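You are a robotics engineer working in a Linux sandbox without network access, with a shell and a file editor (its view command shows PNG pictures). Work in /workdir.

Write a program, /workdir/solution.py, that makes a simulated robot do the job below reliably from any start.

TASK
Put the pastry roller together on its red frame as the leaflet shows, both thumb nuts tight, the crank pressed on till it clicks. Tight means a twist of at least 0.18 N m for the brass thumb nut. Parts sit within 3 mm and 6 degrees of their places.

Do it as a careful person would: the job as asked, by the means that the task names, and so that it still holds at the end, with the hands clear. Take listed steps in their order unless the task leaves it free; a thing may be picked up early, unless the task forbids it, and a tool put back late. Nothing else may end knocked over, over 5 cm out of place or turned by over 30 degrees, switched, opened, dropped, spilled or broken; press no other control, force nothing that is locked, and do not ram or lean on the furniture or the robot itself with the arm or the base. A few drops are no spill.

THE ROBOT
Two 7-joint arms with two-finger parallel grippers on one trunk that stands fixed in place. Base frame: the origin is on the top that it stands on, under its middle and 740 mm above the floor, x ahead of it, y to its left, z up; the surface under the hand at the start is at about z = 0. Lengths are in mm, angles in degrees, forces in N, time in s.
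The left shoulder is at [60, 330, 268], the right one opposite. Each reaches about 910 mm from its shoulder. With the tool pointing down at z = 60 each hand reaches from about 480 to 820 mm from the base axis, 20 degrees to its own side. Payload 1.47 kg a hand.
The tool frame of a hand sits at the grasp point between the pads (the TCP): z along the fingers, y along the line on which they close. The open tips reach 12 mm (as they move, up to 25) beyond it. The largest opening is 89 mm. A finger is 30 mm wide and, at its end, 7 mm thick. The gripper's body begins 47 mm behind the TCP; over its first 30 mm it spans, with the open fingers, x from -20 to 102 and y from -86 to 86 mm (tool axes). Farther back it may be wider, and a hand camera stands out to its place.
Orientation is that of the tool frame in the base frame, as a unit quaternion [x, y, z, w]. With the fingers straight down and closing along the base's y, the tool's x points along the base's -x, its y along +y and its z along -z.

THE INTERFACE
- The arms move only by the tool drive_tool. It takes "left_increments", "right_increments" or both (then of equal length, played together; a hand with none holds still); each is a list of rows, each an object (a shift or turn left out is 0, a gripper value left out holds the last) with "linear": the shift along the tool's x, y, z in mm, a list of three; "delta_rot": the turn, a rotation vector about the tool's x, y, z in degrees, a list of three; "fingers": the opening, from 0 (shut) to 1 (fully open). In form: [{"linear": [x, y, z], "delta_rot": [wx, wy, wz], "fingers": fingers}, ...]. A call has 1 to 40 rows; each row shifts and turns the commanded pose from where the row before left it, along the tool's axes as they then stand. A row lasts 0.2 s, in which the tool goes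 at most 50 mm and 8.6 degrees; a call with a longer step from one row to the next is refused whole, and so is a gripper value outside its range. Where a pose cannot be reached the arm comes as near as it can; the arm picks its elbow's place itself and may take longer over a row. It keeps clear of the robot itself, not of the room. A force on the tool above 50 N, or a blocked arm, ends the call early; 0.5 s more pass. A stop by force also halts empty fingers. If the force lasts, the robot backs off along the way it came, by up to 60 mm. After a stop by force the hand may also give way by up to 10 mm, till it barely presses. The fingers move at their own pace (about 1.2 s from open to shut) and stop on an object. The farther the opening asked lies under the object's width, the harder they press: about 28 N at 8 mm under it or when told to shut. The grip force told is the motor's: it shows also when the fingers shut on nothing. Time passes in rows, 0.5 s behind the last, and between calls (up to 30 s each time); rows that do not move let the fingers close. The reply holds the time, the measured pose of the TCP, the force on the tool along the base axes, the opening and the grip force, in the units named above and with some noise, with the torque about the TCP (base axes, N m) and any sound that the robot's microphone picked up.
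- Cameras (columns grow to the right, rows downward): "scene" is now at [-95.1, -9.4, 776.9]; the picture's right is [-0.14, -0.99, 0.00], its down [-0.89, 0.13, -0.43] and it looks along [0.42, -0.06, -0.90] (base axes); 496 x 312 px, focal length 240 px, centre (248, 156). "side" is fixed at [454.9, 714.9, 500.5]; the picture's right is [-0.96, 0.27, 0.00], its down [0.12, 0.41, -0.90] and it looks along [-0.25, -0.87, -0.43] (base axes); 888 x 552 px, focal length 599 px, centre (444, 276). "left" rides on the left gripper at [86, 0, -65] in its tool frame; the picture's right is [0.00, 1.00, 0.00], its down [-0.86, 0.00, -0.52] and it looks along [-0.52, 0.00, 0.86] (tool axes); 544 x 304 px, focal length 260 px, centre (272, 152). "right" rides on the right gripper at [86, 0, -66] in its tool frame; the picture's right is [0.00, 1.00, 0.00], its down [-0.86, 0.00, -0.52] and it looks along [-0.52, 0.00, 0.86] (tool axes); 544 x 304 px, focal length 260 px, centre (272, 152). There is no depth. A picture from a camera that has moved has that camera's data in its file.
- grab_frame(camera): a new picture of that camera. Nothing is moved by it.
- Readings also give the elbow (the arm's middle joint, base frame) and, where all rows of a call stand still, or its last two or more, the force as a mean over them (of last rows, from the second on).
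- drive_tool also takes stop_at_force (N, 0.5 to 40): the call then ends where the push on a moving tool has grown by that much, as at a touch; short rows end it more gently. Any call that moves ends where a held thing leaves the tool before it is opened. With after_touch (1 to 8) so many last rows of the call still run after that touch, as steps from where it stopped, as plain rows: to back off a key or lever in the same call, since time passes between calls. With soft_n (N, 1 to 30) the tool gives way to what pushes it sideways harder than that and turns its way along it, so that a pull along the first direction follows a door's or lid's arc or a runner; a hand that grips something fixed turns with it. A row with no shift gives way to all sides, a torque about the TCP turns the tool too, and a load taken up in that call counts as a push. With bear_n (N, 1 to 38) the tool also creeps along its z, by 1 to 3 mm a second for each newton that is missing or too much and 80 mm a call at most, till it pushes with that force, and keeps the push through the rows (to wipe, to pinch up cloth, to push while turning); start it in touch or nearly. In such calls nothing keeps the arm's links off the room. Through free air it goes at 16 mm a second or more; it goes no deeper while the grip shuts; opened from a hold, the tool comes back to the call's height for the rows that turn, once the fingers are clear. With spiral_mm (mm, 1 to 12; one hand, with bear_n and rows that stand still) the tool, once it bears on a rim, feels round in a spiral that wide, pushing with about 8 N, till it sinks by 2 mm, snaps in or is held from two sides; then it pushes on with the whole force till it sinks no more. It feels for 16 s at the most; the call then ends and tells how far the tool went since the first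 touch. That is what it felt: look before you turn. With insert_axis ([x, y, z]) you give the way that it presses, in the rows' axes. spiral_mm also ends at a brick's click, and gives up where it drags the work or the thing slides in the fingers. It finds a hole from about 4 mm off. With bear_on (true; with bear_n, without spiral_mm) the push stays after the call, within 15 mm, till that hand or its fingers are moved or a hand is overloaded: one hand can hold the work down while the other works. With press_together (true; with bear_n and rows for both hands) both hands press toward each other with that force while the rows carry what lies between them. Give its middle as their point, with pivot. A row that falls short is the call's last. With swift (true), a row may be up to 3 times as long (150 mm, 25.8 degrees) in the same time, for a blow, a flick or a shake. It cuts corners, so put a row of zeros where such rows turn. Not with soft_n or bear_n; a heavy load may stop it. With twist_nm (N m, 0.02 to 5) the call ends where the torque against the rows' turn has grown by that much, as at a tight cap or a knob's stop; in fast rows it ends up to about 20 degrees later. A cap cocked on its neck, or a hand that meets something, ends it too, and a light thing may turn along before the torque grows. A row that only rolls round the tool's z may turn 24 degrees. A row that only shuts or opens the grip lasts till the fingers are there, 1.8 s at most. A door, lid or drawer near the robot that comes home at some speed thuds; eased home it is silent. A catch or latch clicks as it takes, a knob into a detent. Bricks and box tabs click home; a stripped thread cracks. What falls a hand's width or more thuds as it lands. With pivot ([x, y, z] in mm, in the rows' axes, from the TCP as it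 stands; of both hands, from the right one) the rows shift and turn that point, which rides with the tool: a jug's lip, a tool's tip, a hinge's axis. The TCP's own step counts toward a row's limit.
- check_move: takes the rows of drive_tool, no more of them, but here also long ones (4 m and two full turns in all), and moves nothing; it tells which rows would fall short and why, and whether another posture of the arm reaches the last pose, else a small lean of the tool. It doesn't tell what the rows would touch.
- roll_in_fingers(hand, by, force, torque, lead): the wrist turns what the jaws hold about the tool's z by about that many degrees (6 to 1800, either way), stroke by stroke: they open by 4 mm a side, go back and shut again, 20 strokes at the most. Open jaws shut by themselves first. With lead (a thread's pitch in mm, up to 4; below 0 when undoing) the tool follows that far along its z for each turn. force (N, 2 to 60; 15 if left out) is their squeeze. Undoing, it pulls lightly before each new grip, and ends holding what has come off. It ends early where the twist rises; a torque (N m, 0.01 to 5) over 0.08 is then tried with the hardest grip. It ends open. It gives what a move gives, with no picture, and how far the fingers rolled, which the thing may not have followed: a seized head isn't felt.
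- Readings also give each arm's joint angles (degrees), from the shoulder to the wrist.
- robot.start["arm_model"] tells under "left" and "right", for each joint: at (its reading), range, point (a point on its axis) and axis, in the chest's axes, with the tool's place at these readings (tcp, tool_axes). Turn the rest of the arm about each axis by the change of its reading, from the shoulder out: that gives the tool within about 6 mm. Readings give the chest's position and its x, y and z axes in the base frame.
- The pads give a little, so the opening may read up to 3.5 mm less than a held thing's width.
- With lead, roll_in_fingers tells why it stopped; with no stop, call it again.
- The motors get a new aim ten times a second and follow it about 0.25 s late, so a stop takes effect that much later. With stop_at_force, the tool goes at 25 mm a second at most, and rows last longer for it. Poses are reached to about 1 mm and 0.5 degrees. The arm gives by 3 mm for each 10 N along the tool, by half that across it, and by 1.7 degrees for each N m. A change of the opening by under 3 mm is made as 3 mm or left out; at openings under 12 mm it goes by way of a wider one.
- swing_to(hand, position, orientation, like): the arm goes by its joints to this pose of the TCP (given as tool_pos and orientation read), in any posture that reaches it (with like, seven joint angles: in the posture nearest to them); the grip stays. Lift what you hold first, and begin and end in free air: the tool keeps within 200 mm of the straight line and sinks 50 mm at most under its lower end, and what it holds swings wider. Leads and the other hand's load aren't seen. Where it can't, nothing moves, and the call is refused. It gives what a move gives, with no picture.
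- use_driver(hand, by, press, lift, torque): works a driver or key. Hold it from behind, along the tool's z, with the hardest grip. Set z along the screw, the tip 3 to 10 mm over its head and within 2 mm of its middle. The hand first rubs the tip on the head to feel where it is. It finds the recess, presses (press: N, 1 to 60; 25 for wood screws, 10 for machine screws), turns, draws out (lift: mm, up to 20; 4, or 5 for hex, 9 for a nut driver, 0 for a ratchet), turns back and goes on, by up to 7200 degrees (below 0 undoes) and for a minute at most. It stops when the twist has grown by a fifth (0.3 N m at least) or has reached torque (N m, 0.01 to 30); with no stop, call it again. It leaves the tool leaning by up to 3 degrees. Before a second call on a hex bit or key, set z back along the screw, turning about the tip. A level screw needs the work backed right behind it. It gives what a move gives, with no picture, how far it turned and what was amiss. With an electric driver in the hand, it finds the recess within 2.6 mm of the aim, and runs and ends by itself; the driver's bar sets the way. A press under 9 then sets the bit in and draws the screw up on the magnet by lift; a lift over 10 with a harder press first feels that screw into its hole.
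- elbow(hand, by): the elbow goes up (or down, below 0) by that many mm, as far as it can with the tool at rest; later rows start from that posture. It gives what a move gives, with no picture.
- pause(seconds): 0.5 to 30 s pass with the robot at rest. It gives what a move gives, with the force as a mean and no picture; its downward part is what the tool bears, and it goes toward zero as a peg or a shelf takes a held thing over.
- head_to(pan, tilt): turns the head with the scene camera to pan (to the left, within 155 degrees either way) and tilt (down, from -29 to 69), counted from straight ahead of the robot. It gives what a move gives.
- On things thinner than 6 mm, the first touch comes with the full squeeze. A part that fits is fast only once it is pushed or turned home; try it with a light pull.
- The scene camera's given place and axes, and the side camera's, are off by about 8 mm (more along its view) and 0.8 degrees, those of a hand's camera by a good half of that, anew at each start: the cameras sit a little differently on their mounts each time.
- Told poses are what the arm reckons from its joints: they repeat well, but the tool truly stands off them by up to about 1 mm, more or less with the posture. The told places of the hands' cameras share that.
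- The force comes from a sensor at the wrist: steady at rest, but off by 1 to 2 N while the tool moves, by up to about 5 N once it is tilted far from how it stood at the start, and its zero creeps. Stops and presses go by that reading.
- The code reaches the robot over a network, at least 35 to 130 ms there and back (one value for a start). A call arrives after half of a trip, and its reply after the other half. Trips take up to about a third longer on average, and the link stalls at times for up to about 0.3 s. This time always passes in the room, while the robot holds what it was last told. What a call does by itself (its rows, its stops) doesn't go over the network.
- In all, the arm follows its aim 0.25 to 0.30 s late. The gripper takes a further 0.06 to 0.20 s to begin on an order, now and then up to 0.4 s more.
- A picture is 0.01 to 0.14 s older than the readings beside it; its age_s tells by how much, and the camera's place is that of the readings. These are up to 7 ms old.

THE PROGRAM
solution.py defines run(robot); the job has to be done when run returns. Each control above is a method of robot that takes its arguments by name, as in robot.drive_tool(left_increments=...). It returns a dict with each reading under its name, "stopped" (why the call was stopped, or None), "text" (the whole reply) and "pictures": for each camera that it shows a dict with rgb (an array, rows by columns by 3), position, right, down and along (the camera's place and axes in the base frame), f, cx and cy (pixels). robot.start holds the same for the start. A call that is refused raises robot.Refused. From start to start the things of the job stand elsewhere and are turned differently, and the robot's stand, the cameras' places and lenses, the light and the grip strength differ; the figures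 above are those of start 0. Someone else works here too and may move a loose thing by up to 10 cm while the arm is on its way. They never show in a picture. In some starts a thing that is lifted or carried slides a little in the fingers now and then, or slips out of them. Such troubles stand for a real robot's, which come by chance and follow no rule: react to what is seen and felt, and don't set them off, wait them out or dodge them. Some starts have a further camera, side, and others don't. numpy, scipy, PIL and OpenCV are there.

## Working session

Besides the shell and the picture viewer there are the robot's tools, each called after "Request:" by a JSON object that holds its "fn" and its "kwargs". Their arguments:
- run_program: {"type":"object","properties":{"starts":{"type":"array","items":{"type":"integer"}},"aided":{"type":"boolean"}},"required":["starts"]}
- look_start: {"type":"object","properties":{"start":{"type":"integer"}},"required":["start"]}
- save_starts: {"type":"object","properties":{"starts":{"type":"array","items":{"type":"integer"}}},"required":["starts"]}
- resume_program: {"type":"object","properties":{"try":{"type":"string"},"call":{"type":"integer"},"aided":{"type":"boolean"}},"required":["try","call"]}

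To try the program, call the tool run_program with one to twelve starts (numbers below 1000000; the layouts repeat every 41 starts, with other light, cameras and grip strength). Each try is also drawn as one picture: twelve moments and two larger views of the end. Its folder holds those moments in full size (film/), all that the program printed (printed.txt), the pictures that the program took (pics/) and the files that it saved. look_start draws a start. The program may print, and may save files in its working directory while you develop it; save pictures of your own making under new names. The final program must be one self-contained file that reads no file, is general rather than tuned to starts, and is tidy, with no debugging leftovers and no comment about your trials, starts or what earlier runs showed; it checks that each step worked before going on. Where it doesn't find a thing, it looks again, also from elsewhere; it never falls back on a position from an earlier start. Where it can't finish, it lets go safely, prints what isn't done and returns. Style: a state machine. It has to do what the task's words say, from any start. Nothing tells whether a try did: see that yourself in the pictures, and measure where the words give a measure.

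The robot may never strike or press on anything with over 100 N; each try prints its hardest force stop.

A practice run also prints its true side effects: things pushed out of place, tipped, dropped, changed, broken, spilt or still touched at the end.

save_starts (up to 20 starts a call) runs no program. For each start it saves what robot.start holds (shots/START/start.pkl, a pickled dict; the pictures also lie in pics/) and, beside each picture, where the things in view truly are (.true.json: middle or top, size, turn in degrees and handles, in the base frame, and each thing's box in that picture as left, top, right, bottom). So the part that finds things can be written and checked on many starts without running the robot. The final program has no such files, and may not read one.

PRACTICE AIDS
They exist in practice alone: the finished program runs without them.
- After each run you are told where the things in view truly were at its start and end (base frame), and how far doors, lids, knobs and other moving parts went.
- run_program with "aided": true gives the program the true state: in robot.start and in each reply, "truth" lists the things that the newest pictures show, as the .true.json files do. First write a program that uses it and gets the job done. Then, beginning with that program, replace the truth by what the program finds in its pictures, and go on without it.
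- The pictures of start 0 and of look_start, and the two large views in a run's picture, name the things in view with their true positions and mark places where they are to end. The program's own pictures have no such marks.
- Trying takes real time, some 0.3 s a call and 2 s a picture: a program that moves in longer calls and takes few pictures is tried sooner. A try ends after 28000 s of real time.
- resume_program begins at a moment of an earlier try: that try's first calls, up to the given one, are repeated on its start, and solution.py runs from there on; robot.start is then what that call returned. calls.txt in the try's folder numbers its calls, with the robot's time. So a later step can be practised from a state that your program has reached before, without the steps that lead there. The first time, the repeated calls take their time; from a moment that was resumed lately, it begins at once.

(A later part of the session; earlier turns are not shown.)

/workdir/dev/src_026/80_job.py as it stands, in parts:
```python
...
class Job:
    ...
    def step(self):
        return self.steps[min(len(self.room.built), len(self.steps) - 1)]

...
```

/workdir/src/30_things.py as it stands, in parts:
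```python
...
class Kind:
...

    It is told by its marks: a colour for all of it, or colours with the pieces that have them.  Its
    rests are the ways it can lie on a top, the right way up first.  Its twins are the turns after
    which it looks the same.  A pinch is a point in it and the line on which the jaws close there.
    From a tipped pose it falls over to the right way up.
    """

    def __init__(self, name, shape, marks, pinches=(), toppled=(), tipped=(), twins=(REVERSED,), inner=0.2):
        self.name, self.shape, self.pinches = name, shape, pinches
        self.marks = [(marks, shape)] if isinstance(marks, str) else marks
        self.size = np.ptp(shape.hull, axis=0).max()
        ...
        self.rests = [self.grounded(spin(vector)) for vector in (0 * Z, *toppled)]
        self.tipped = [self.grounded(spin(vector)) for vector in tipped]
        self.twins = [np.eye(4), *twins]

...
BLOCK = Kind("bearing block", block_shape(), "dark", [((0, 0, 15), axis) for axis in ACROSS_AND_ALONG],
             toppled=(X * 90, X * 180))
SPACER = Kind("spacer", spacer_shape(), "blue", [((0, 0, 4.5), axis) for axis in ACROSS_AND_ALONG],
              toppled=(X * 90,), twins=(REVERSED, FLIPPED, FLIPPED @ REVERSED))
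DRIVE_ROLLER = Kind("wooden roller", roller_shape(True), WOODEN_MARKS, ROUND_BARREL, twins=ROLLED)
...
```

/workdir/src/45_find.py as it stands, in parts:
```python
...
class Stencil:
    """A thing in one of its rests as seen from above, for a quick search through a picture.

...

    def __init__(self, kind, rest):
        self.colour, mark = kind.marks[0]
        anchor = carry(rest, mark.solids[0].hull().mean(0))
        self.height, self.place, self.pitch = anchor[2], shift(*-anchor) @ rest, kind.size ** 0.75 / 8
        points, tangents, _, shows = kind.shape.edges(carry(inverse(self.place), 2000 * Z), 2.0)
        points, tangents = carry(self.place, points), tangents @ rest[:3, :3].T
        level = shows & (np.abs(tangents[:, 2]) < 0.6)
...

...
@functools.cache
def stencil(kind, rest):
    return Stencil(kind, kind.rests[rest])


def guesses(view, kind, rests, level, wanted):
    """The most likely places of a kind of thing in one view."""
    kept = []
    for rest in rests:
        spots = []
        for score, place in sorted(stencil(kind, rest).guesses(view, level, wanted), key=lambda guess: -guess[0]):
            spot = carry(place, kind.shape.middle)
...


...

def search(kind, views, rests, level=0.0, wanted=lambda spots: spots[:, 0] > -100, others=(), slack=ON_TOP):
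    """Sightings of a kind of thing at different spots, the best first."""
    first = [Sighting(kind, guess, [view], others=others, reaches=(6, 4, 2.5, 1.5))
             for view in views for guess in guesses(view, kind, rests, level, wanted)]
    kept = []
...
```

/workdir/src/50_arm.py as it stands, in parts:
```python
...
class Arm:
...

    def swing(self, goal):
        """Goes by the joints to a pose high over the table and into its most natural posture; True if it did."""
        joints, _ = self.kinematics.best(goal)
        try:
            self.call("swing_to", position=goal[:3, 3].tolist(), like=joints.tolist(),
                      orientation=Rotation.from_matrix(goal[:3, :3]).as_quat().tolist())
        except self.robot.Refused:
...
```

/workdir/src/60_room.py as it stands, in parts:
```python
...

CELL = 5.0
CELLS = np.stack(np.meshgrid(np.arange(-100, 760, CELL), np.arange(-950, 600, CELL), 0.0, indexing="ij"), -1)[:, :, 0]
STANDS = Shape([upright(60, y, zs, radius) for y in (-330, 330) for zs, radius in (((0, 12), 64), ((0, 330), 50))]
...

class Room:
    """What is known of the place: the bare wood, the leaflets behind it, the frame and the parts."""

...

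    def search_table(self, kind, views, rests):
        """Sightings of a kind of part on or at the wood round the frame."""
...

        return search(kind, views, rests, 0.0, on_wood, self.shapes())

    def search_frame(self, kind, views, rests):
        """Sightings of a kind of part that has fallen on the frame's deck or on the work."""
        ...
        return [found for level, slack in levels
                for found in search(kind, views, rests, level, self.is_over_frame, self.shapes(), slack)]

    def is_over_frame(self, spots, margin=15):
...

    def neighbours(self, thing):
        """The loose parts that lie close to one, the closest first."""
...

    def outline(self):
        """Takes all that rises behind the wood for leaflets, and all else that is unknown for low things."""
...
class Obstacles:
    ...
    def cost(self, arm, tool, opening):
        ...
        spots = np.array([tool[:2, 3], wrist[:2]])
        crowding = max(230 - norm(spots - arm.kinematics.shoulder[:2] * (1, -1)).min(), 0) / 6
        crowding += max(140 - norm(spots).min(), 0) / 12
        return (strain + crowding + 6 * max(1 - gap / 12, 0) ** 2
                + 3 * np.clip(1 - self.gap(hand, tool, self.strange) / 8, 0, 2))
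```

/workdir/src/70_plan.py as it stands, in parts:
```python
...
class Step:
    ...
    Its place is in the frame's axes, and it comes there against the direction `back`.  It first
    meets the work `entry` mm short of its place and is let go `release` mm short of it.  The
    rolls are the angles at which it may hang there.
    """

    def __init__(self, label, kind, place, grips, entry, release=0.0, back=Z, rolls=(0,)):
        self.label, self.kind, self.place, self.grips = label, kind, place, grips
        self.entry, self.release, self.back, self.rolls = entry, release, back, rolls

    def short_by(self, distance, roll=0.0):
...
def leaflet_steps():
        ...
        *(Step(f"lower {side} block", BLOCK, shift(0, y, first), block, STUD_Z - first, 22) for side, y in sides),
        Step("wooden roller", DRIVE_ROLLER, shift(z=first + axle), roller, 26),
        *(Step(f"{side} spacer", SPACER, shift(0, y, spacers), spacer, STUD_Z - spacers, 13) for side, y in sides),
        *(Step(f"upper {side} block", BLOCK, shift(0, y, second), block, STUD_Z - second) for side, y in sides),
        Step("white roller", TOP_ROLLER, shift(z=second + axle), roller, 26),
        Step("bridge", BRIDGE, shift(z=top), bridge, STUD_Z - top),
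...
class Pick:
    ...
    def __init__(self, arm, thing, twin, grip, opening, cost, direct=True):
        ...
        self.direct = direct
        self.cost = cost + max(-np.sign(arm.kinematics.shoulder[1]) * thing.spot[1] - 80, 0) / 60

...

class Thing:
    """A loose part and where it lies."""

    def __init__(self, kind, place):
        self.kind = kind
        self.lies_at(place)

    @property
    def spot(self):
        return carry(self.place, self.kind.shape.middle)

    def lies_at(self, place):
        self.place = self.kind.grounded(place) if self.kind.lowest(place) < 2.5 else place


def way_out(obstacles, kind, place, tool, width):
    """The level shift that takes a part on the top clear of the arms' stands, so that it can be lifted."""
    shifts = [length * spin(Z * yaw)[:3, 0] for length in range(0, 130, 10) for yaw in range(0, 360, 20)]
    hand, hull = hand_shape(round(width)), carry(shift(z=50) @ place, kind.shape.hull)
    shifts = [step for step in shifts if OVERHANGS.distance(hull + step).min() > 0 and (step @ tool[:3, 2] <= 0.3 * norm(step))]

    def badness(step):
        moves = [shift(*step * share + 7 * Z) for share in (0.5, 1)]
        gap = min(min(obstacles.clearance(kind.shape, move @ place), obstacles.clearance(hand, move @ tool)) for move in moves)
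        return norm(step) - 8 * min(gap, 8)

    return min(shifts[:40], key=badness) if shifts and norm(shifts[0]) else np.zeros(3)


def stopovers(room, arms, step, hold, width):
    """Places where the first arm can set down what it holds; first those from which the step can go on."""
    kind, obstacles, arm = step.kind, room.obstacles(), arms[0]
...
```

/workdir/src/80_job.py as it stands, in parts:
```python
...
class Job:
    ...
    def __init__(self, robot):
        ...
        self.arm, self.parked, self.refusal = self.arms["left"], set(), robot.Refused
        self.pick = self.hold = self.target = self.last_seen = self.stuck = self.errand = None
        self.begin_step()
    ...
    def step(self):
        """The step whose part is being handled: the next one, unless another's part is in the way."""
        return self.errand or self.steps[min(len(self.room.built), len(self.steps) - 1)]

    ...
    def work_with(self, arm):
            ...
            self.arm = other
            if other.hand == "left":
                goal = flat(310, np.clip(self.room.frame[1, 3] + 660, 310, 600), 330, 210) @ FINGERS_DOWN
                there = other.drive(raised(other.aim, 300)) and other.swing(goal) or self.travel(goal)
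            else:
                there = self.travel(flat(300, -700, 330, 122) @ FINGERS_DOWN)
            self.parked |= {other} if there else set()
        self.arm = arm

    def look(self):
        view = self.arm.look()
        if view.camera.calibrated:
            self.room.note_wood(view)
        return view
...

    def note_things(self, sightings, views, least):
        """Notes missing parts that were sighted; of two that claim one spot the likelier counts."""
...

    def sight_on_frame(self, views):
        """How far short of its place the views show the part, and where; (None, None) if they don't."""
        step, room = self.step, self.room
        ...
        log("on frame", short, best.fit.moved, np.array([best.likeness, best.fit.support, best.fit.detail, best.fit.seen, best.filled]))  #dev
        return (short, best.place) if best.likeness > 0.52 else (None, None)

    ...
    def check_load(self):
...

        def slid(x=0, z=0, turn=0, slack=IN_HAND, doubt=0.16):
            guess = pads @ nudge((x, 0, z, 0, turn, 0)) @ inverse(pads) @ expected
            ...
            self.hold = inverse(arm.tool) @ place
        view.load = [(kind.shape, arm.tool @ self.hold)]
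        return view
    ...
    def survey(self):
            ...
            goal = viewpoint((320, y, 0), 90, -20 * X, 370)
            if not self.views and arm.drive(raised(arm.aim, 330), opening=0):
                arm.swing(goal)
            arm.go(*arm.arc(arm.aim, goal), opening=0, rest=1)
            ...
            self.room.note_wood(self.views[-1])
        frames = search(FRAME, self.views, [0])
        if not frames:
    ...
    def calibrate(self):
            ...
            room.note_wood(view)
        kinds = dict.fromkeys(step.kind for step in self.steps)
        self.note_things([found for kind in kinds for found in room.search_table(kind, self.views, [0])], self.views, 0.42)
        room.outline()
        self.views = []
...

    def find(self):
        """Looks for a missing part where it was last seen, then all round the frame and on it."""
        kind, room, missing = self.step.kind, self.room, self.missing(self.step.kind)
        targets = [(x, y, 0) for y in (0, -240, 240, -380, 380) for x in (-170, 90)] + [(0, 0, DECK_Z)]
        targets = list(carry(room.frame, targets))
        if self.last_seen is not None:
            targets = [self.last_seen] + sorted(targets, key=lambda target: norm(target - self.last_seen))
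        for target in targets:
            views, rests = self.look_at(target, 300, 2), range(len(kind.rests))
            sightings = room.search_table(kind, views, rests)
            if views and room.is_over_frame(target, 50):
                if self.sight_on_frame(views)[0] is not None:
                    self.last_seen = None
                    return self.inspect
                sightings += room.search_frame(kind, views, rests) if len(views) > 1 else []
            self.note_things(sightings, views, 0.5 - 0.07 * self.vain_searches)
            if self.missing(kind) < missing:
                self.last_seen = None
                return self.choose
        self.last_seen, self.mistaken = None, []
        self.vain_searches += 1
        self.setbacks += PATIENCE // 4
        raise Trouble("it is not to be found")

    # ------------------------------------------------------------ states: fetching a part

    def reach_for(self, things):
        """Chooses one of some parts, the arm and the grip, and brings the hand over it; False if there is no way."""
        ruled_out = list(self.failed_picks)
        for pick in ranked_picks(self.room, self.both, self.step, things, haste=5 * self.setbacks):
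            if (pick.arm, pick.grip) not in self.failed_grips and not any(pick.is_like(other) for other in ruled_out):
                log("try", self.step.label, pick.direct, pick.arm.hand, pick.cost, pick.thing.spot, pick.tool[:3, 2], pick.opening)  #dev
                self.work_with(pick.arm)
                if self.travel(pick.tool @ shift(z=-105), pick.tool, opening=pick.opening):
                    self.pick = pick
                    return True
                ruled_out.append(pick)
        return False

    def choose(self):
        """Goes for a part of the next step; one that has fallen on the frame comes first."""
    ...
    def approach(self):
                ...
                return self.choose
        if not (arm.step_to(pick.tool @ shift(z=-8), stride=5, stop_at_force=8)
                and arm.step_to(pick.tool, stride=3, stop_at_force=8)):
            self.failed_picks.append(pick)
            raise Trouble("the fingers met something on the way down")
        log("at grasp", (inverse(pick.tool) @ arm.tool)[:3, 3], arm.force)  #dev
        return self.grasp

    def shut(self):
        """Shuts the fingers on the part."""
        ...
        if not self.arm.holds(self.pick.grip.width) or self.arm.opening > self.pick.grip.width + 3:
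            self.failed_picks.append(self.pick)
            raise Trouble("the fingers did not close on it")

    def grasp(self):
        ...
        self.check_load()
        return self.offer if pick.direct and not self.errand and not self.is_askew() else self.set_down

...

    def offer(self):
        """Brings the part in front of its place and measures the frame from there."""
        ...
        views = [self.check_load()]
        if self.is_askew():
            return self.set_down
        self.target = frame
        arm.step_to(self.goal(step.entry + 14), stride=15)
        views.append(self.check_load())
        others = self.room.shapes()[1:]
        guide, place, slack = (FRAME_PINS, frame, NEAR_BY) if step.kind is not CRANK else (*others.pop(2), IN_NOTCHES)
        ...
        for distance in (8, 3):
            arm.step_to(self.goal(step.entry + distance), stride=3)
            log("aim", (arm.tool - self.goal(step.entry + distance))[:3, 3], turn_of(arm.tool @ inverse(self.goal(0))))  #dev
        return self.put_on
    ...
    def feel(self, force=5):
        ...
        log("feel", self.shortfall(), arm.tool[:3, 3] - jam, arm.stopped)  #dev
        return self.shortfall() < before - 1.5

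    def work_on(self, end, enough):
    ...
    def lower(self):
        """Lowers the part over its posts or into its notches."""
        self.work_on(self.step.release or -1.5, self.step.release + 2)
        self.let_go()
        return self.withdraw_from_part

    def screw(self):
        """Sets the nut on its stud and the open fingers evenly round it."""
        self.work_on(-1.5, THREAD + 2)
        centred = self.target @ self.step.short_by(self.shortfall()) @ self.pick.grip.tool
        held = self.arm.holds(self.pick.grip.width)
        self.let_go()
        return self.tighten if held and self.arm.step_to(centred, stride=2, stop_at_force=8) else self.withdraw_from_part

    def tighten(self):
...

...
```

```bash
cd /workdir; cp -r src dev/src_029; cat dev/ed.py; cat > /tmp/e.py <<'E'
exec(open('/workdir/dev/ed.py').read())
edit('30_things.py',[
('''    It is told by its marks: a colour for all of it, or colours with the pieces that have them.  Its
    rests are the ways it can lie on a top, the right way up first.  Its twins are the turns after
    which it looks the same.  A pinch is a point in it and the line on which the jaws close there.
    From a tipped pose it falls over to the right way up.
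    """

    def __init__(self, name, shape, marks, pinches=(), toppled=(), tipped=(), twins=(REVERSED,), inner=0.2):
        self.name, self.shape, self.pinches = name, shape, pinches
''','''    It is told by its marks: a colour for all of it, or colours with the pieces that have them.  Its
    rests are the ways it lies steadily on a top, the right way up first; its stances also include
    the shaky ones.  From a tipped pose it falls over to the right way up.  Its twins are the turns
    after which it looks the same.  A pinch is a point in it and the line on which the jaws close.
    """

    def __init__(self, name, shape, marks, pinches=(), toppled=(), shaky=(), tipped=(), twins=(REVERSED,), inner=0.2):
        self.name, self.shape, self.pinches = name, shape, pinches
'''),
('''        self.tipped = [''','''        self.stances = self.rests + [self.grounded(spin(vector)) for vector in shaky]
        self.tipped = ['''),
('toppled=(X * 90, X * 180))','toppled=(X * 90, X * 180), shaky=(Y * 90,))'),
('toppled=(X * 90,), twins','toppled=(X * 90,), shaky=(Y * 90,), twins'),
])
edit('45_find.py',[
('''def stencil(kind, rest):
    return Stencil(kind, kind.rests[rest])''','''def stencils(kind):
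    return [Stencil(kind, stance) for stance in kind.stances]'''),
('"""A thing in one of its rests as seen','"""A thing in one of its stances as seen'),
('''    def __init__(self, kind, rest):
        self.colour, mark = kind.marks[0]
        anchor = carry(rest, mark''','''    def __init__(self, kind, stance):
        self.colour, mark = kind.marks[0]
        anchor = carry(stance, mark'''),
('shift(*-anchor) @ rest,','shift(*-anchor) @ stance,'),
('tangents @ rest[:3, :3].T','tangents @ stance[:3, :3].T'),
('''def guesses(view, kind, rests, level, wanted):''','''def guesses(view, kind, fallen, level, wanted):'''),
('''    for rest in rests:
        spots = []
        for score, place in sorted(stencil(kind, rest).guesses(view, level, wanted), key=lambda guess: -guess[0]):''',
'''    for stencil in stencils(kind) if fallen else stencils(kind)[:1]:
        spots = []
        for _, place in sorted(stencil.guesses(view, level, wanted), key=lambda guess: -guess[0]):'''),
('''def search(kind, views, rests, level=0.0,''','''def search(kind, views, fallen=False, level=0.0,'''),
('''at different spots, the best first."""''','''at different spots, the best first; a fallen one may lie any way."""'''),
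('guesses(view, kind, rests, level, wanted)]','guesses(view, kind, fallen, level, wanted)]'),
])
edit('50_arm.py',[
('''    def swing(self, goal):
        """Goes by the joints to a pose high over the table and into its most natural posture; True if it did."""
        joints, _ = self.kinematics.best(goal)
        try:''','''    def swing(self, goal):
        """Climbs, then goes by the joints to a high pose and into its most natural posture; True if it did."""
        joints, _ = self.kinematics.best(goal)
        if not (self.drive(raised(self.aim, 300)) or self.drive(shift(x=100) @ raised(self.aim, 300))):
            return False
        try:'''),
])
edit('60_room.py',[
('''class Room:
''','''class Thing:
    """A loose part and where it lies."""

    def __init__(self, kind, place):
        self.kind = kind
        self.lies_at(place)

    @property
    def spot(self):
        return carry(self.place, self.kind.shape.middle)

    @property
    def slack(self):
        return ON_TOP if self.kind.lowest(self.place) < 1 else ASKEW / 4

    def lies_at(self, place):
        self.place = self.kind.grounded(place) if self.kind.lowest(place) < 2.5 else place


class Stray(Thing):
    """Something of a colour that covers some cells of the top and isn't recognised."""

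    def __init__(self, cells, colour):
        (x, y), (length, width), yaw = cv2.minAreaRect(cells[:, :2].astype(np.float32))
        shape = Shape([Box((-length / 2, length / 2), (-width / 2, width / 2), (0, 20))])
        super().__init__(Kind("stray", shape, colour), flat(x, y, 0, yaw))
        self.colour = colour


class Room:
'''),
('def search_table(self, kind, views, rests):','def search_table(self, kind, views, fallen):'),
('search(kind, views, rests, 0.0,','search(kind, views, fallen, 0.0,'),
('def search_frame(self, kind, views, rests):','def search_frame(self, kind, views):'),
('''search(kind, views, rests, level, self.is_over_frame, self.shapes(), slack)]
''','''search(kind, views, True, level, self.is_over_frame, self.shapes(), slack)]

    def review(self, views, centre):
        """Fits the loose parts round a spot anew; forgets the strays and what isn't there any more."""
        for thing in [thing for thing in self.loose if norm(thing.spot - centre) < REVIEWED]:
            sighting = Sighting(thing.kind, thing.place, views, thing.slack, self.shapes(), reaches=(6, 4, 2.5, 1.5))
            log("review", thing.kind.name, thing.spot, sighting.fit.moved, np.array([sighting.merit, sighting.fit.seen]))  #dev
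            if isinstance(thing, Stray) or sighting.merit < 0.3 and sighting.fit.seen > 0.5:
                self.loose.remove(thing)
            elif sighting.merit > 0.5:
                thing.lies_at(sighting.place)

    def note_strays(self, views, centre):
        """Notes what else stands round a spot where there was bare wood."""
        covered = grown(self.bare, -1) & (norm(CELLS - centre * (1, 1, 0)) < REVIEWED - 20)
        votes = {colour: np.zeros(covered.shape) for colour in ("red", "blue", "dark", "pale", "gold")}
        known = [(STANDS, np.eye(4)), *self.shapes(), *((thing.kind.shape, thing.place) for thing in self.loose)]
        for view in views:
            pixels = view.project(CELLS + 4 * Z)
            covered &= view.within(pixels)
            at = tuple(np.round(pixels * covered[..., None]).astype(int).T[::-1].transpose(0, 2, 1))
            open_to_view = ~grown(np.any([view.paint(*shape) for shape in known], 0) | view.fingers(1), 4)[at]
            covered &= ~view.colours["wood"][at]
            votes = {colour: count + (view.colours[colour][at] & open_to_view) for colour, count in votes.items()}
        covered &= sum(votes.values()) > 0
        solid = cv2.morphologyEx(covered.view(np.uint8), cv2.MORPH_OPEN, np.ones((3, 3), np.uint8))
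        count, labels = cv2.connectedComponents(solid)
        for blob in (labels == label for label in range(1, count)):
            if np.mean(sum(votes.values())[blob] > 1) > 0.2:
                self.loose.append(Stray(CELLS[blob], max(votes, key=lambda colour: votes[colour][blob].sum())))
                log("stray", self.loose[-1].colour, self.loose[-1].spot, blob.sum())  #dev
'''),
('CELL = 5.0\n','CELL, REVIEWED = 5.0, 190.0\n'),
(('''    def neighbours(self, thing):''','''    def outline(self):'''),
'''    def round_about(self, things):
        """Some loose things and those that lie close to them."""
        points = np.vstack([carry(thing.place, thing.kind.cloud) for thing in things])
        return [other for other in self.loose if Obstacles.gap(other.kind.shape, other.place, points) < 25]

'''),
('''        crowding = max(230 - norm(spots - arm.kinematics.shoulder[:2] * (1, -1)).min(), 0) / 6
        crowding += max(140 - norm(spots).min(), 0) / 12
''','''        crowding = max(230 - norm(spots - arm.kinematics.shoulder[:2] * (1, -1)).min(), 0) / 6
        crowding += max(crowding - 4, 0) ** 2 + max(140 - norm(spots).min(), 0) / 12
'''),
])
edit('70_plan.py',[
(('class Thing:','def way_out('),'''class Shove(Pick):
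    """A push with shut fingers, from a pose of their tips and by a level shift."""

    def __init__(self, arm, thing, tips, way, cost):
        super().__init__(arm, thing, np.eye(4), Grip(inverse(thing.place) @ tips, 0), 0, cost, direct=False)
        self.way = way


def ways_into_the_open(room, obstacles, thing):
    """For each direction the best shift that brings a thing onto free wood, with its cost."""
    shape, inland = thing.kind.shape, distances_to(~room.bare)
    least = min(obstacles.clearance(shape, thing.place), 2) - 1.5
    for yaw in range(0, 360, 15):
        options = []
        for length in range(10, 180, 10):
            way = length * spin(Z * yaw)[:3, 0]
            gap, hull = obstacles.clearance(shape, shift(*way) @ thing.place), carry(thing.place, shape.hull) + way
            if gap < least:
                break
            if length > 30 and inland[cell_of(hull)].min() > 10 and hull[:, 0].min() > 90:
                options.append((length / 25 + (30 - gap) / 2, way))
        yield from sorted(options, key=first_of)[:1]


def shoves(room, arms, thing):
    """The ways to push a thing clear of what hems it in."""
    obstacles, points = room.obstacles(thing), carry(thing.place, thing.kind.cloud)
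    heights = [height for height in points[:, 2].min() + (2, 11) if height < points[:, 2].max() - 4]
    for (toil, way), arm in itertools.product(sorted(ways_into_the_open(room, obstacles, thing), key=first_of)[:12], arms):
        hinge, ahead = unit(np.cross(Z, thing.spot - arm.kinematics.shoulder)), unit(way)
        for height, lean, turn in itertools.product(heights, (0, -20, 20, -40), range(0, 360, 90)):
            tips = shift(*thing.spot[:2], height + abs(lean) / 4) @ spin(hinge * lean)
            tool = tips @ spin(Z * (heading_of(way) + turn)) @ FINGERS_DOWN @ shift(z=-tip_reach(0))
            while Obstacles.gap(hand_shape(0), tool, points) < 4:
                tool = shift(*-4 * ahead) @ tool
            cost = obstacles.cost(arm, tool, 0)
            if cost < 12:
                cost = max(cost, *(obstacles.cost(arm, shift(*way * share) @ tool, 0) for share in (0.35, 0.7, 1)))
            if cost < 12:
                yield Shove(arm, thing, tool @ shift(z=tip_reach(0)), way + 5 * ahead,
                            toil + cost + abs(lean) / 12 + (turn % 180 == 0) + (height > heights[0]))


'''),
('''        self.cost = cost + max''','''        self.cost = cost + max'''),
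('''    meets the work `entry` mm short of its place and is let go `release` mm short of it.  The
    rolls are the angles at which it may hang there.
    """

    def __init__(self, label, kind, place, grips, entry, release=0.0, back=Z, rolls=(0,)):
        self.label, self.kind, self.place, self.grips = label, kind, place, grips
        self.entry, self.release, self.back, self.rolls = entry, release, back, rolls
''','''    meets the work `entry` mm short of its place and is let go `release` mm short of it.  In place
    it may look `leeway` mm short.  The rolls are the angles at which it may hang there.
    """

    def __init__(self, label, kind, place, grips, entry, release=0.0, leeway=3.5, back=Z, rolls=(0,)):
        self.label, self.kind, self.place, self.grips = label, kind, place, grips
        self.entry, self.release, self.leeway, self.back, self.rolls = entry, release, leeway, back, rolls
'''),
('first + axle), roller, 26)','first + axle), roller, 26, leeway=5.5)'),
('second + axle), roller, 26)','second + axle), roller, 26, leeway=5.5)'),
])
edit('80_job.py',[
(' = self.stuck = self.errand = None',' = self.stuck = None'),
('''        """The step whose part is being handled: the next one, unless another's part is in the way."""
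        return self.errand or self.steps''','''        return self.steps'''),
(('''            if other.hand == "left":
                goal = flat(310''','''    def look(self):'''),'''            if other.hand == "left":
                goal = flat(310, np.clip(self.room.frame[1, 3] + 660, 310, 600), 330, 210) @ FINGERS_DOWN
                there = other.swing(goal) or self.travel(goal)
            else:
                goal = flat(300, -700, 330, 122) @ FINGERS_DOWN
                there = self.travel(goal) or other.swing(goal)
            if not there:
                raise Trouble(f"the {other.hand} arm can't get out of the way")
            self.parked.add(other)
        self.arm = arm

'''),
(('''    def note_things(self''','''    def sight_on_frame('''),'''    def missing_kinds(self):
        return [kind for kind in dict.fromkeys(step.kind for step in self.steps) if self.missing(kind) > 0]

    def note_things(self, sightings, views, least):
        """Notes missing parts that were sighted; of two that claim one spot the likelier counts."""
        room = self.room
        for sighting in sorted(sightings, key=lambda found: -found.merit):
            kind, rivals = sighting.kind, [thing for thing in room.loose if overlap(thing, sighting)]
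            log("sighting", kind.name, sighting.spot, sighting.place[2, :3], sighting.merit, len(rivals))  #dev
            if (sighting.merit > least and self.missing(kind) > 0 and not room.is_in_the_work(sighting)
                    and all(kind.gap(sighting.place, place) > 5 for place in self.mistaken)
                    and all(thing.kind is not kind
                            and Sighting(thing.kind, thing.place, views).merit < sighting.merit - 0.1 for thing in rivals)):
                room.loose = [thing for thing in room.loose if thing not in rivals] + [Thing(kind, sighting.place)]

    def confirm(self, thing, views):
        """Fits a loose thing to views; gives how it shows in the last of them."""
        others = self.room.shapes()
        fit = Fit(thing.kind.shape, thing.place, views, thing.slack, others=others, reaches=(6, 4, 2.5, 1.5))
        sighting = Sighting(thing.kind, fit.place, views[-1:], others=others, reaches=(2.5, 1.5))
        log("confirm", thing.kind.name, sighting.spot, fit.moved, np.array([sighting.merit, sighting.likeness, fit.support, fit.detail, fit.seen, sighting.filled, sighting.apart]))  #dev
        if sighting.likeness > 0.3:
            thing.lies_at(fit.place)
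        return sighting

'''),
('''        """How far short of its place the views show the part, and where; (None, None) if they don't."""''',
'''        """Where the views show the part on its way or in its place, if they do, and whether it is home."""'''),
('''        return (short, best.place) if best.likeness > 0.52 else (None, None)''',
'''        if best.likeness < 0.52:
            return None, False
        return best.place, short < step.leeway and abs(best.fit.moved[0]) < 2.4'''),
(('''        def slid(x=0''','''        view.load = '''),'''        def slid(doubt, z=0, turn=0):
            guess = pads @ nudge((0, 0, z, 0, turn, 0)) @ inverse(pads) @ expected
            sighting = Sighting(kind, guess, [view], IN_HAND, others, pivot=pads, reaches=(6, 4, 2.5, 1.5, 1.5))
            return sighting.likeness - doubt, inverse(pads) @ sighting.place @ inverse(expected) @ pads

        others = self.room.shapes()
        options = [slid(0)]
        if options[0][0] < 0.58:
            options += [slid(0.1, z=z) for z in (-5, 5, 10)]
            options += [slid(0.2, turn=side * turn) for turn in (10, 22, 36, 52, 70, 88) for side in (-1, 1)]
        likeness, slide = max(options, key=first_of)
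        log("load", arm.opening, np.array([options[0][0], likeness]), *[np.r_[s[[0, 2], 3], turn_of(s)[1]] for s in (options[0][1], slide)])  #dev
        if abs(turn_of(slide)[1]) < 4:
            sunk = slide[2, 3] - slide[0, 3] * np.divide(*carry(inverse(pads), view.eye[:3, 3])[::-2])
            slide = shift(z=sunk * (abs(sunk) > 2))
        if likeness > 0.35:
            self.hold = inverse(arm.tool) @ pads @ slide @ inverse(pads) @ expected
            if np.abs(slide - np.eye(4)).max() > 0.01: log("  SLID", slide[2, 3], turn_of(slide)[1])  #dev
'''),
('''            if not self.views and arm.drive(raised(arm.aim, 330), opening=0):
''','''            if not self.views and arm.drive(raised(arm.aim, 330), opening=0):
'''),
('search(FRAME, self.views, [0])','search(FRAME, self.views)'),
('''        kinds = dict.fromkeys(step.kind for step in self.steps)
        self.note_things([found for kind in kinds for found in room.search_table(kind, self.views, [0])], self.views, 0.42)
''','''        sightings = [found for kind in self.missing_kinds() for found in room.search_table(kind, self.views, False)]
        self.note_things(sightings, self.views, 0.42)
'''),
(('''    def find(self):''','''        if not (arm.step_to(pick.tool @ shift(z=-8)'''),'''    def find(self):
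        """Takes stock where a part was last seen; while it is missing, looks all round the frame and on it."""
        kind, room, doubt = self.step.kind, self.room, 0.07 * self.vain_searches
        targets = [(x, y, 0) for y in (0, -240, 240, -380, 380) for x in (-170, 90)] + [(0, 0, DECK_Z)]
        targets = list(carry(room.frame, targets))
        if self.last_seen is not None:
            targets = [self.last_seen] + sorted(targets, key=lambda target: norm(target - self.last_seen))
        for target in targets:
            self.last_seen, views = target, self.look_at(target, 300, 2)
            self.last_seen, known = None, room.lying(kind)
            if not views:
                continue
            room.review(views, target)
            sightings = [found for lost in self.missing_kinds() for found in room.search_table(lost, views, True)]
            if self.missing(kind) > 0 and room.is_over_frame(target, 50):
                if self.sight_on_frame(views)[0] is not None:
                    return self.inspect
                sightings += [found for found in room.search_frame(kind, views)
                              if found.merit > 0.62 - doubt and len(views) > 1]
            self.note_things(sightings, views, 0.5 - doubt)
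            room.note_strays(views, target)
            if self.missing(kind) < 1 or any(thing not in known for thing in room.lying(kind)):
                return self.choose
            strays = [thing for thing in room.loose if isinstance(thing, Stray) and thing.colour == kind.marks[0][0]]
            if self.setbacks < PATIENCE // 2 and self.reach_to_shove(strays):
                return self.shove
        self.mistaken = []
        self.vain_searches += 1
        self.setbacks += PATIENCE // 4
        raise Trouble("it is not to be found")

    # ------------------------------------------------------------ states: fetching a part

    def reach(self, picks):
        """Brings a hand in front of the first pick that it can get to; False if there is none."""
        ruled_out = list(self.failed_picks)
        for pick in picks:
            if (pick.arm, pick.grip) not in self.failed_grips and not any(pick.is_like(other) for other in ruled_out):
                log("try", self.step.label, pick.direct, pick.arm.hand, pick.cost, pick.thing.spot, pick.tool[:3, 2], pick.opening, getattr(pick, "way", ""))  #dev
                self.work_with(pick.arm)
                if self.travel(pick.tool @ shift(z=-105), pick.tool, opening=pick.opening):
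                    self.pick = pick
                    return True
                ruled_out.append(pick)
        return False

    def reach_to_take(self, things):
        return self.reach(ranked_picks(self.room, self.both, self.step, things, haste=5 * self.setbacks))

    def reach_to_shove(self, things):
        options = [shove for thing in things for shove in shoves(self.room, self.both, thing)]
        return self.reach(sorted(options, key=lambda shove: shove.cost))

    def choose(self):
        """Goes for a part of the next step; one that has fallen on the frame comes first."""
        things = self.room.lying(self.step.kind)
        if self.setbacks >= PATIENCE:
            raise Trouble("it has been tried too often")
        if not things or self.last_seen is not None:
            return self.find
        if self.reach_to_take([thing for thing in things if thing.spot[2] > DECK_Z]) or self.reach_to_take(things):
            return self.approach
        self.failed_grips = []
        if self.reach_to_shove(self.room.round_about(things)):
            return self.shove
        self.failed_picks = []
        self.forget(things[0])
        raise Trouble("no hand can get at it")

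    def shove(self):
        """Slides a thing that can't be gripped, or that is in the way, to where there is room."""
        arm, shove = self.arm, self.pick
        self.failed_picks.append(shove)
        self.room.loose.remove(shove.thing)
        self.lose(shove.thing.spot + shove.way / 2)
        if arm.drive(shove.tool, stride=5, stop_at_force=6):
            arm.drive(shift(*shove.way) @ shove.tool, stride=5, stop_at_force=10)
            arm.go(shift(*-5 * unit(shove.way)) @ arm.aim)
        arm.go(arm.aim @ shift(z=-60), stride=12)
        return self.choose

    def approach(self):
        """Makes sure that the part still lies there, and comes down round it."""
        arm, pick, thing = self.arm, self.pick, self.pick.thing
        above, views = arm.aim, [self.look()]
        there = self.confirm(thing, views).merit > 0.5 - 0.07 * self.vain_searches
        if there:
            arm.go(pick.tool @ shift(z=-40), rest=2)
            sighting = self.confirm(thing, views + [self.look()])
            there = sighting.merit > 0.3 or sighting.likeness > 0.55
        if not there:
            self.forget(thing)
            arm.go(above)
            return self.choose
'''),
('''            self.failed_picks.append(pick)
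            raise Trouble("the fingers met something on the way down")
        log("at grasp"''','''            self.fail_pick("the fingers met something on the way down")
        log("at grasp"'''),
('''    def shut(self):''','''    def fail_pick(self, reason):
        self.failed_picks.append(self.pick)
        self.last_seen = self.pick.thing.spot * (1, 1, 0)
        raise Trouble(reason)

    def shut(self):'''),
('''            self.failed_picks.append(self.pick)
            raise Trouble("the fingers did not close on it")''','''            self.fail_pick("the fingers did not close on it")'''),
(' and not self.errand and not',' and not'),
('''        if self.is_askew():
            return self.set_down
        self.target = frame
        arm.step_to(self.goal(step.entry + 14), stride=15)
        views.append(self.check_load())
''','''        if not self.is_askew():
            self.target = frame
            self.close_in(14, stride=5)
            views.append(self.check_load())
        if self.is_askew():
            raise Trouble("it has swung in the fingers")
'''),
('''            arm.step_to(self.goal(step.entry + distance), stride=3)
''','''            self.close_in(distance, stride=3)
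'''),
('''    def offer(self):''','''    def close_in(self, gap, stride):
        """Brings the part so near to where it first meets the work."""
        if not self.arm.step_to(self.goal(self.step.entry + gap), stride=stride, stop_at_force=8):
            raise Trouble("it met something in front of its place")

    def offer(self):'''),
('''        return self.shortfall() < before - 1.5
''','''        return self.shortfall() < before - 1.5 and norm((self.target - self.room.frame)[:3, 3]) < 7
'''),
('''        self.work_on(self.step.release or -1.5, self.step.release + 2)
        self.let_go()
        return self.withdraw_from_part
''','''        self.work_on(self.step.release or -1.5, self.step.release + 2)
        if self.step.kind in (DRIVE_ROLLER, TOP_ROLLER) and self.arm.holds(self.pick.grip.width):
            return self.centre
        self.let_go()
        return self.withdraw_from_part

    def centre(self):
        """Feels how far a roller can slide between its blocks, and leaves it in the middle."""
        arm, axis, ends = self.arm, self.target[:3, 1], []
        start = shift(z=2) @ pose(arm.tool[:3, 3], arm.aim[:3, :3])
        for side in (-1, 1):
            arm.go(start, stride=2, rest=1)
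            if not arm.drive(shift(*side * 8 * axis) @ start, stride=1, stop_at_force=5):
                ends.append((arm.tool - start)[:3, 3] @ axis)
            log("end", ends, arm.force)  #dev
        middle = shift(*axis * (np.mean(ends) if len(ends) == 2 else 0)) @ start
        arm.go(middle, stride=2, rest=1)
        arm.step_to(shift(z=-2) @ middle, stride=1, stop_at_force=6)
        log("centred", (inverse(self.room.frame) @ arm.tool @ self.hold)[:3, 3])  #dev
        self.let_go()
        return self.withdraw_from_part
'''),
(('''        short, place = self.sight_on_frame([self.look()])''','''        room.built.append'''),'''        place, home = self.sight_on_frame([self.look()])
        if not home:
            views = self.look_at(carry(room.frame, step.place[:3, 3]), 230, 2)
            place, home = self.sight_on_frame(views or [self.look()])
        if place is None:
            self.lose(carry(room.frame, step.place[:3, 3]))
            raise Trouble("it is not in its place")
        self.last_seen = None
        if not home or step.kind in (NUT, CRANK) and not self.fastened:
            self.stuck = Thing(step.kind, place)
            return self.regrip
'''),
('''                if not self.arm.step_to(pick.tool, stride=4, stop_at_force=8):
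                    raise Trouble("the fingers met something on the way down")''','''                if not self.arm.step_to(pick.tool, stride=4, stop_at_force=8):
                    self.fail_pick("the fingers met something on the way down")'''),
])
E
python3 /tmp/e.py && python3 dev/build.py dev && python3 -c "import ast;ast.parse(open('solution.py').read())"
```

```text
def edit(p,pairs):
    p='/workdir/src/'+p; s=open(p).read()
    for a,b in pairs:
        if isinstance(a,tuple):
            i=s.index(a[0]); j=s.index(a[1],i) if a[1] else len(s); s=s[:i]+b+s[j:]
        else:
            assert s.count(a)==1,(a,s.count(a)); s=s.replace(a,b)
    open(p,'w').write(s)
```

```bash
cd /workdir; cat > /tmp/e.py <<'E'
exec(open('/workdir/dev/ed.py').read())
edit('80_job.py',[
('''        if not self.room.measured:
            return self.survey
''','''        if not self.room.measured:
            return self.survey
        if len(self.room.built) == len(self.steps):
            return self.withdraw
''')])
E
python3 /tmp/e.py; cat > dev/t_stock.py <<'E'
exec(open('/workdir/dev/lab.py').read())
import glob,os,pickle
from multiprocessing import Pool
class S: n=0
SPY=S(); OUT=[]
def log(*a): OUT.append(' '.join(str(round(float(x),2)) if isinstance(x,(float,np.floating)) else str(x) for x in a))
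def one(run):
    res=[]; cps=sorted(glob.glob(f'/workdir/runs/{run}/cp/*_find.pkl')); P=load(run)
    for cp in cps[:int(sys.argv[2])]:
        job=restore(cp); n=int(os.path.basename(cp)[:4]); room=job.room
        if job.last_seen is None: continue
        V,_=views_of(run,{h:a.camera for h,a in job.arms.items()})
        views=[v for v in V if v.n>n][:2]; target=job.last_seen*(1,1,0); kind=job.step.kind
        OUT.clear(); t=time.time()
        for v in views: room.note_wood(v)
        before=list(room.loose); room.review(views,target); gone=[t_ for t_ in before if t_ not in room.loose]; known=list(room.loose)
        s=[f for k in job.missing_kinds() for f in room.search_table(k,views,True)]
        job.note_things(s,views,0.5); room.note_strays(views,target)
        truth=[tr for p in P if p[0]==views[-1].n for tr in p[3]['truth'] or [] if 'centre' in tr]
        def near(t_):
            if not truth: return ''
            b=min(truth,key=lambda tr:norm(np.array(tr['centre'])-t_.spot)); return f"(true {b['name'][-12:]} {norm(np.array(b['centre'])-t_.spot):.0f} off, z {b['centre'][2]:.0f} tilt {b.get('tilt')})"
        res.append(f"{run} {n} {kind.name} {time.time()-t:.0f}s GONE {[(g.kind.name,g.spot.round().tolist(),near(g)) for g in gone]} NEW "+'; '.join(f"{getattr(t_,'colour','')} {t_.kind.name} {t_.spot.round()} {near(t_)}" for t_ in room.loose if t_ not in known))
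    return res
runs=[os.path.basename(d) for d in sorted(glob.glob(f'/workdir/runs/{sys.argv[1]}*'))]
with Pool(4) as p:
    for r in p.imap(one,runs): print('\n'.join(r))
E
nproc; OMP_NUM_THREADS=1 python3 dev/t_stock.py '02[789]' 6 | cut -c1-260
```

```text
2

027_start3 308 white roller 2s GONE [] NEW  white roller [ 420. -537.   18.] (true e top roller 1 off, z 18 tilt 90)
027_start3 389 thumb nut 5s GONE [] NEW  thumb nut [ 554. -126.   13.] (true ss thumb nut 1 off, z 13 tilt 90)
027_start3 447 thumb nut 3s GONE [] NEW  thumb nut [ 455. -159.    9.] (true ss thumb nut 1 off, z 9 tilt 180)
027_start3 583 chute 11s GONE [] NEW  chute [  90. -635.    9.] (true feed chute 0 off, z 9 tilt 0); pale stray [ 134. -769.   10.] (true  tiffin tier 91 off, z 15 tilt 0)
027_start3 656 crank 6s GONE [] NEW 
027_start3 678 crank 6s GONE [] NEW 
027_start5 124 wooden roller 3s GONE [] NEW  wooden roller [ 368. -228.   18.] (true drive roller 1 off, z 18 tilt 90)
027_start5 240 bearing block 7s GONE [] NEW  bearing block [290.  78.  15.] (true earing block 1 off, z 15 tilt 0)
027_start5 366 bridge 7s GONE [] NEW  bridge [475. 137.  12.] (true oller bridge 1 off, z 12 tilt 0)
027_start7 198 spacer 3s GONE [] NEW  spacer [489. -65.   5.] (true oller spacer 1 off, z 5 tilt 0)
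028_start11 66 bearing block 6s GONE [] NEW  bearing block [ 455. -165.   15.] (true earing block 1 off, z 15 tilt 0)
028_start11 185 spacer 2s GONE [] NEW  spacer [ 440. -314.    5.] (true oller spacer 1 off, z 5 tilt 0)
028_start11 274 spacer 3s GONE [] NEW  spacer [356. -66.   5.] (true oller spacer 1 off, z 5 tilt 0)
028_start11 409 bearing block 8s GONE [] NEW  bearing block [168. -95.   8.] (true earing block 1 off, z 7 tilt 90)
028_start11 584 thumb nut 4s GONE [] NEW  thumb nut [138.  32.   9.] (true ss thumb nut 1 off, z 9 tilt 0)
028_start11 647 chute 9s GONE [] NEW  chute [ 259. -547.    9.] (true feed chute 16 off, z 9 tilt 180)
028_start12 63 bearing block 9s GONE [] NEW  bearing block [516. -64.  15.] (true earing block 117 off, z 15 tilt 0); dark stray [245.  10.  10.] (true earing block 6 off, z 7 tilt 90)
028_start12 156 wooden roller 3s GONE [] NEW  wooden roller [ 380. -181.   18.] (true drive roller 1 off, z 18 tilt 90)
028_start12 250 spacer 4s GONE [] NEW  spacer [ 296. -268.    5.] (true oller spacer 1 off, z 5 tilt 180); dark stray [248.  10.  10.] (true earing block 4 off, z 7 tilt 90)
028_start12 269 spacer 2s GONE [] NEW blue stray [ 298. -268.   10.] (true oller spacer 6 off, z 5 tilt 180)
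028_start12 406 spacer 2s GONE [] NEW blue stray [ 298. -268.   10.] (true oller spacer 6 off, z 5 tilt 180)
028_start14 67 bearing block 7s GONE [] NEW  bearing block [ 413. -123.    8.] (true earing block 1 off, z 7 tilt 90)
028_start14 421 bearing block 8s GONE [] NEW  bearing block [449. 207.  15.] (true earing block 0 off, z 15 tilt 180)
028_start14 534 white roller 4s GONE [] NEW  white roller [ 352. -242.   18.] (true e top roller 1 off, z 18 tilt 90)
028_start14 560 white roller 2s GONE [] NEW  white roller [ 359. -320.   18.] (true e top roller 1 off, z 18 tilt 90)
028_start14 621 bridge 7s GONE [] NEW  bridge [355. 160.  12.] (true oller bridge 0 off, z 12 tilt 0)
028_start14 716 thumb nut 4s GONE [] NEW  thumb nut [ 97. 128.   9.] (true ss thumb nut 0 off, z 9 tilt 180)
028_start9 64 bearing block 10s GONE [] NEW  bearing block [227.  98.   8.] (true earing block 1 off, z 7 tilt 90)
028_start9 128 bearing block 10s GONE [] NEW  bearing block [-43.  53.   8.] (true ss thumb nut 251 off, z 9 tilt 0)
028_start9 209 wooden roller 3s GONE [] NEW 
028_start9 345 wooden roller 3s GONE [] NEW 
028_start9 437 wooden roller 2s GONE [] NEW 
029_start15 62 bearing block 11s GONE [] NEW  bearing block [398.  67.  15.] (true earing block 0 off, z 15 tilt 0)
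029_start15 125 bearing block 9s GONE [] NEW  bearing block [472. -57.  15.] (true earing block 1 off, z 15 tilt 0)
029_start15 190 wooden roller 2s GONE [] NEW 
029_start15 277 spacer 3s GONE [] NEW  spacer [388. 133.   5.] (true oller spacer 1 off, z 5 tilt 180)
029_start15 398 bearing block 8s GONE [] NEW  bearing block [433. 160.  15.] (true earing block 0 off, z 15 tilt 0)
029_start15 498 bearing block 9s GONE [] NEW  bearing block [391. 257.  15.] (true earing block 1 off, z 15 tilt 180)
029_start16 62 bearing block 9s GONE [] NEW  bearing block [176. -69.   8.] (true earing block 1 off, z 7 tilt 90)
029_start16 123 bearing block 7s GONE [] NEW  bearing block [333. 193.  15.] (true earing block 1 off, z 15 tilt 0)
029_start16 185 wooden roller 3s GONE [] NEW  wooden roller [ 370. -273.   18.] (true drive roller 1 off, z 18 tilt 90)
029_start16 193 wooden roller 3s GONE [] NEW 
029_start16 321 wooden roller 3s GONE [] NEW 
029_start17 131 wooden roller 3s GONE [] NEW 
029_start17 149 wooden roller 3s GONE [] NEW 
029_start17 167 wooden roller 3s GONE [] NEW 
029_start17 181 wooden roller 3s GONE [] NEW 
029_start17 209 spacer 5s GONE [] NEW  spacer [442. -99.   5.] (true oller spacer 1 off, z 5 tilt 180)
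029_start17 266 spacer 1s GONE [] NEW 
029_start19 66 bearing block 7s GONE [] NEW  bearing block [389. -12.  28.] (true earing block 1 off, z 27 tilt 90)
029_start19 131 bearing block 11s GONE [('bearing block', [376.0, 4.0, 8.0], '(true earing block 29 off, z 27 tilt 90)')] NEW  bearing block [253.  91.  15.] (true earing block 1 off, z 15 tilt 0);  bearing block [390. -12.  28.] (true earing block 1 off, z 27
029_start19 187 wooden roller 3s GONE [] NEW  wooden roller [ 389. -324.   18.] (true drive roller 1 off, z 18 tilt 90)
029_start19 373 bearing block 10s GONE [] NEW  bearing block [390. -12.  28.] (true earing block 1 off, z 27 tilt 90)
029_start19 396 bearing block 7s GONE [] NEW  bearing block [390. -12.  28.] (true earing block 1 off, z 27 tilt 90)
029_start19 408 bearing block 7s GONE [] NEW  bearing block [389. -12.  28.] (true earing block 1 off, z 27 tilt 90)
029_start20 66 bearing block 11s GONE [] NEW  bearing block [416.  -0.   8.] (true earing block 4 off, z 12 tilt 70)
029_start20 82 bearing block 10s GONE [] NEW  bearing block [420. 106.  15.] (true oller spacer 85 off, z 5 tilt 0)
029_start20 141 bearing block 11s GONE [] NEW  bearing block [370. 203.  15.] (true oller bridge 48 off, z 12 tilt 0); dark stray [185. -29.  10.] (true earing block 3 off, z 7 tilt 90)
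029_start20 259 spacer 9s GONE [('bearing block', [420.0, 106.0, 15.0], '(true oller spacer 85 off, z 5 tilt 0)')] NEW  spacer [416.  23.   5.] (true oller spacer 1 off, z 5 tilt 0);  bearing block [415.  -1.   8.] (true earing block 4 off, z 12 tilt 70)
029_start21 62 bearing block 8s GONE [] NEW 
029_start21 224 bearing block 9s GONE [] NEW  bearing block [268. 166.   8.] (true earing block 1 off, z 7 tilt 90)
029_start21 288 wooden roller 3s GONE [] NEW  wooden roller [ 360. -196.   18.] (true drive roller 1 off, z 18 tilt 90)
029_start21 390 spacer 4s GONE [] NEW  spacer [304.  93.   5.] (true oller spacer 1 off, z 5 tilt 0)
029_start21 485 spacer 3s GONE [] NEW 
029_start21 503 spacer 2s GONE [] NEW 
029_start23 108 wooden roller 3s GONE [] NEW  wooden roller [ 262. -197.   18.] (true drive roller 0 off, z 18 tilt 90)
029_start23 143 wooden roller 3s GONE [] NEW 
029_start23 172 spacer 2s GONE [] NEW  spacer [ 428. -133.    5.] (true oller spacer 1 off, z 5 tilt 0)
029_start23 286 bearing block 7s GONE [] NEW  bearing block [453.  72.   8.] (true earing block 1 off, z 7 tilt 90)
029_start23 373 bearing block 8s GONE [] NEW  bearing block [313.  69.  15.] (true earing block 1 off, z 15 tilt 0)
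029_start23 377 bearing block 4s GONE [] NEW  bearing block [313.  69.  15.] (true earing block 1 off, z 15 tilt 0)
029_start24 154 wooden roller 3s GONE [] NEW 
029_start24 381 white roller 2s GONE [] NEW 
029_start24 482 thumb nut 2s GONE [] NEW  thumb nut [348. 147.  13.] (true ss thumb nut 1 off, z 13 tilt 90)
029_start24 551 chute 3s GONE [] NEW  chute [97. 95.  9.] (true feed chute 0 off, z 9 tilt 0)
029_start24 583 chute 3s GONE [] NEW  chute [129.  53.   9.] (true feed chute 1 off, z 9 tilt 0)
029_start24 632 chute 5s GONE [] NEW  chute [181. -39.   9.] (true feed chute 0 off, z 9 tilt 0)
```

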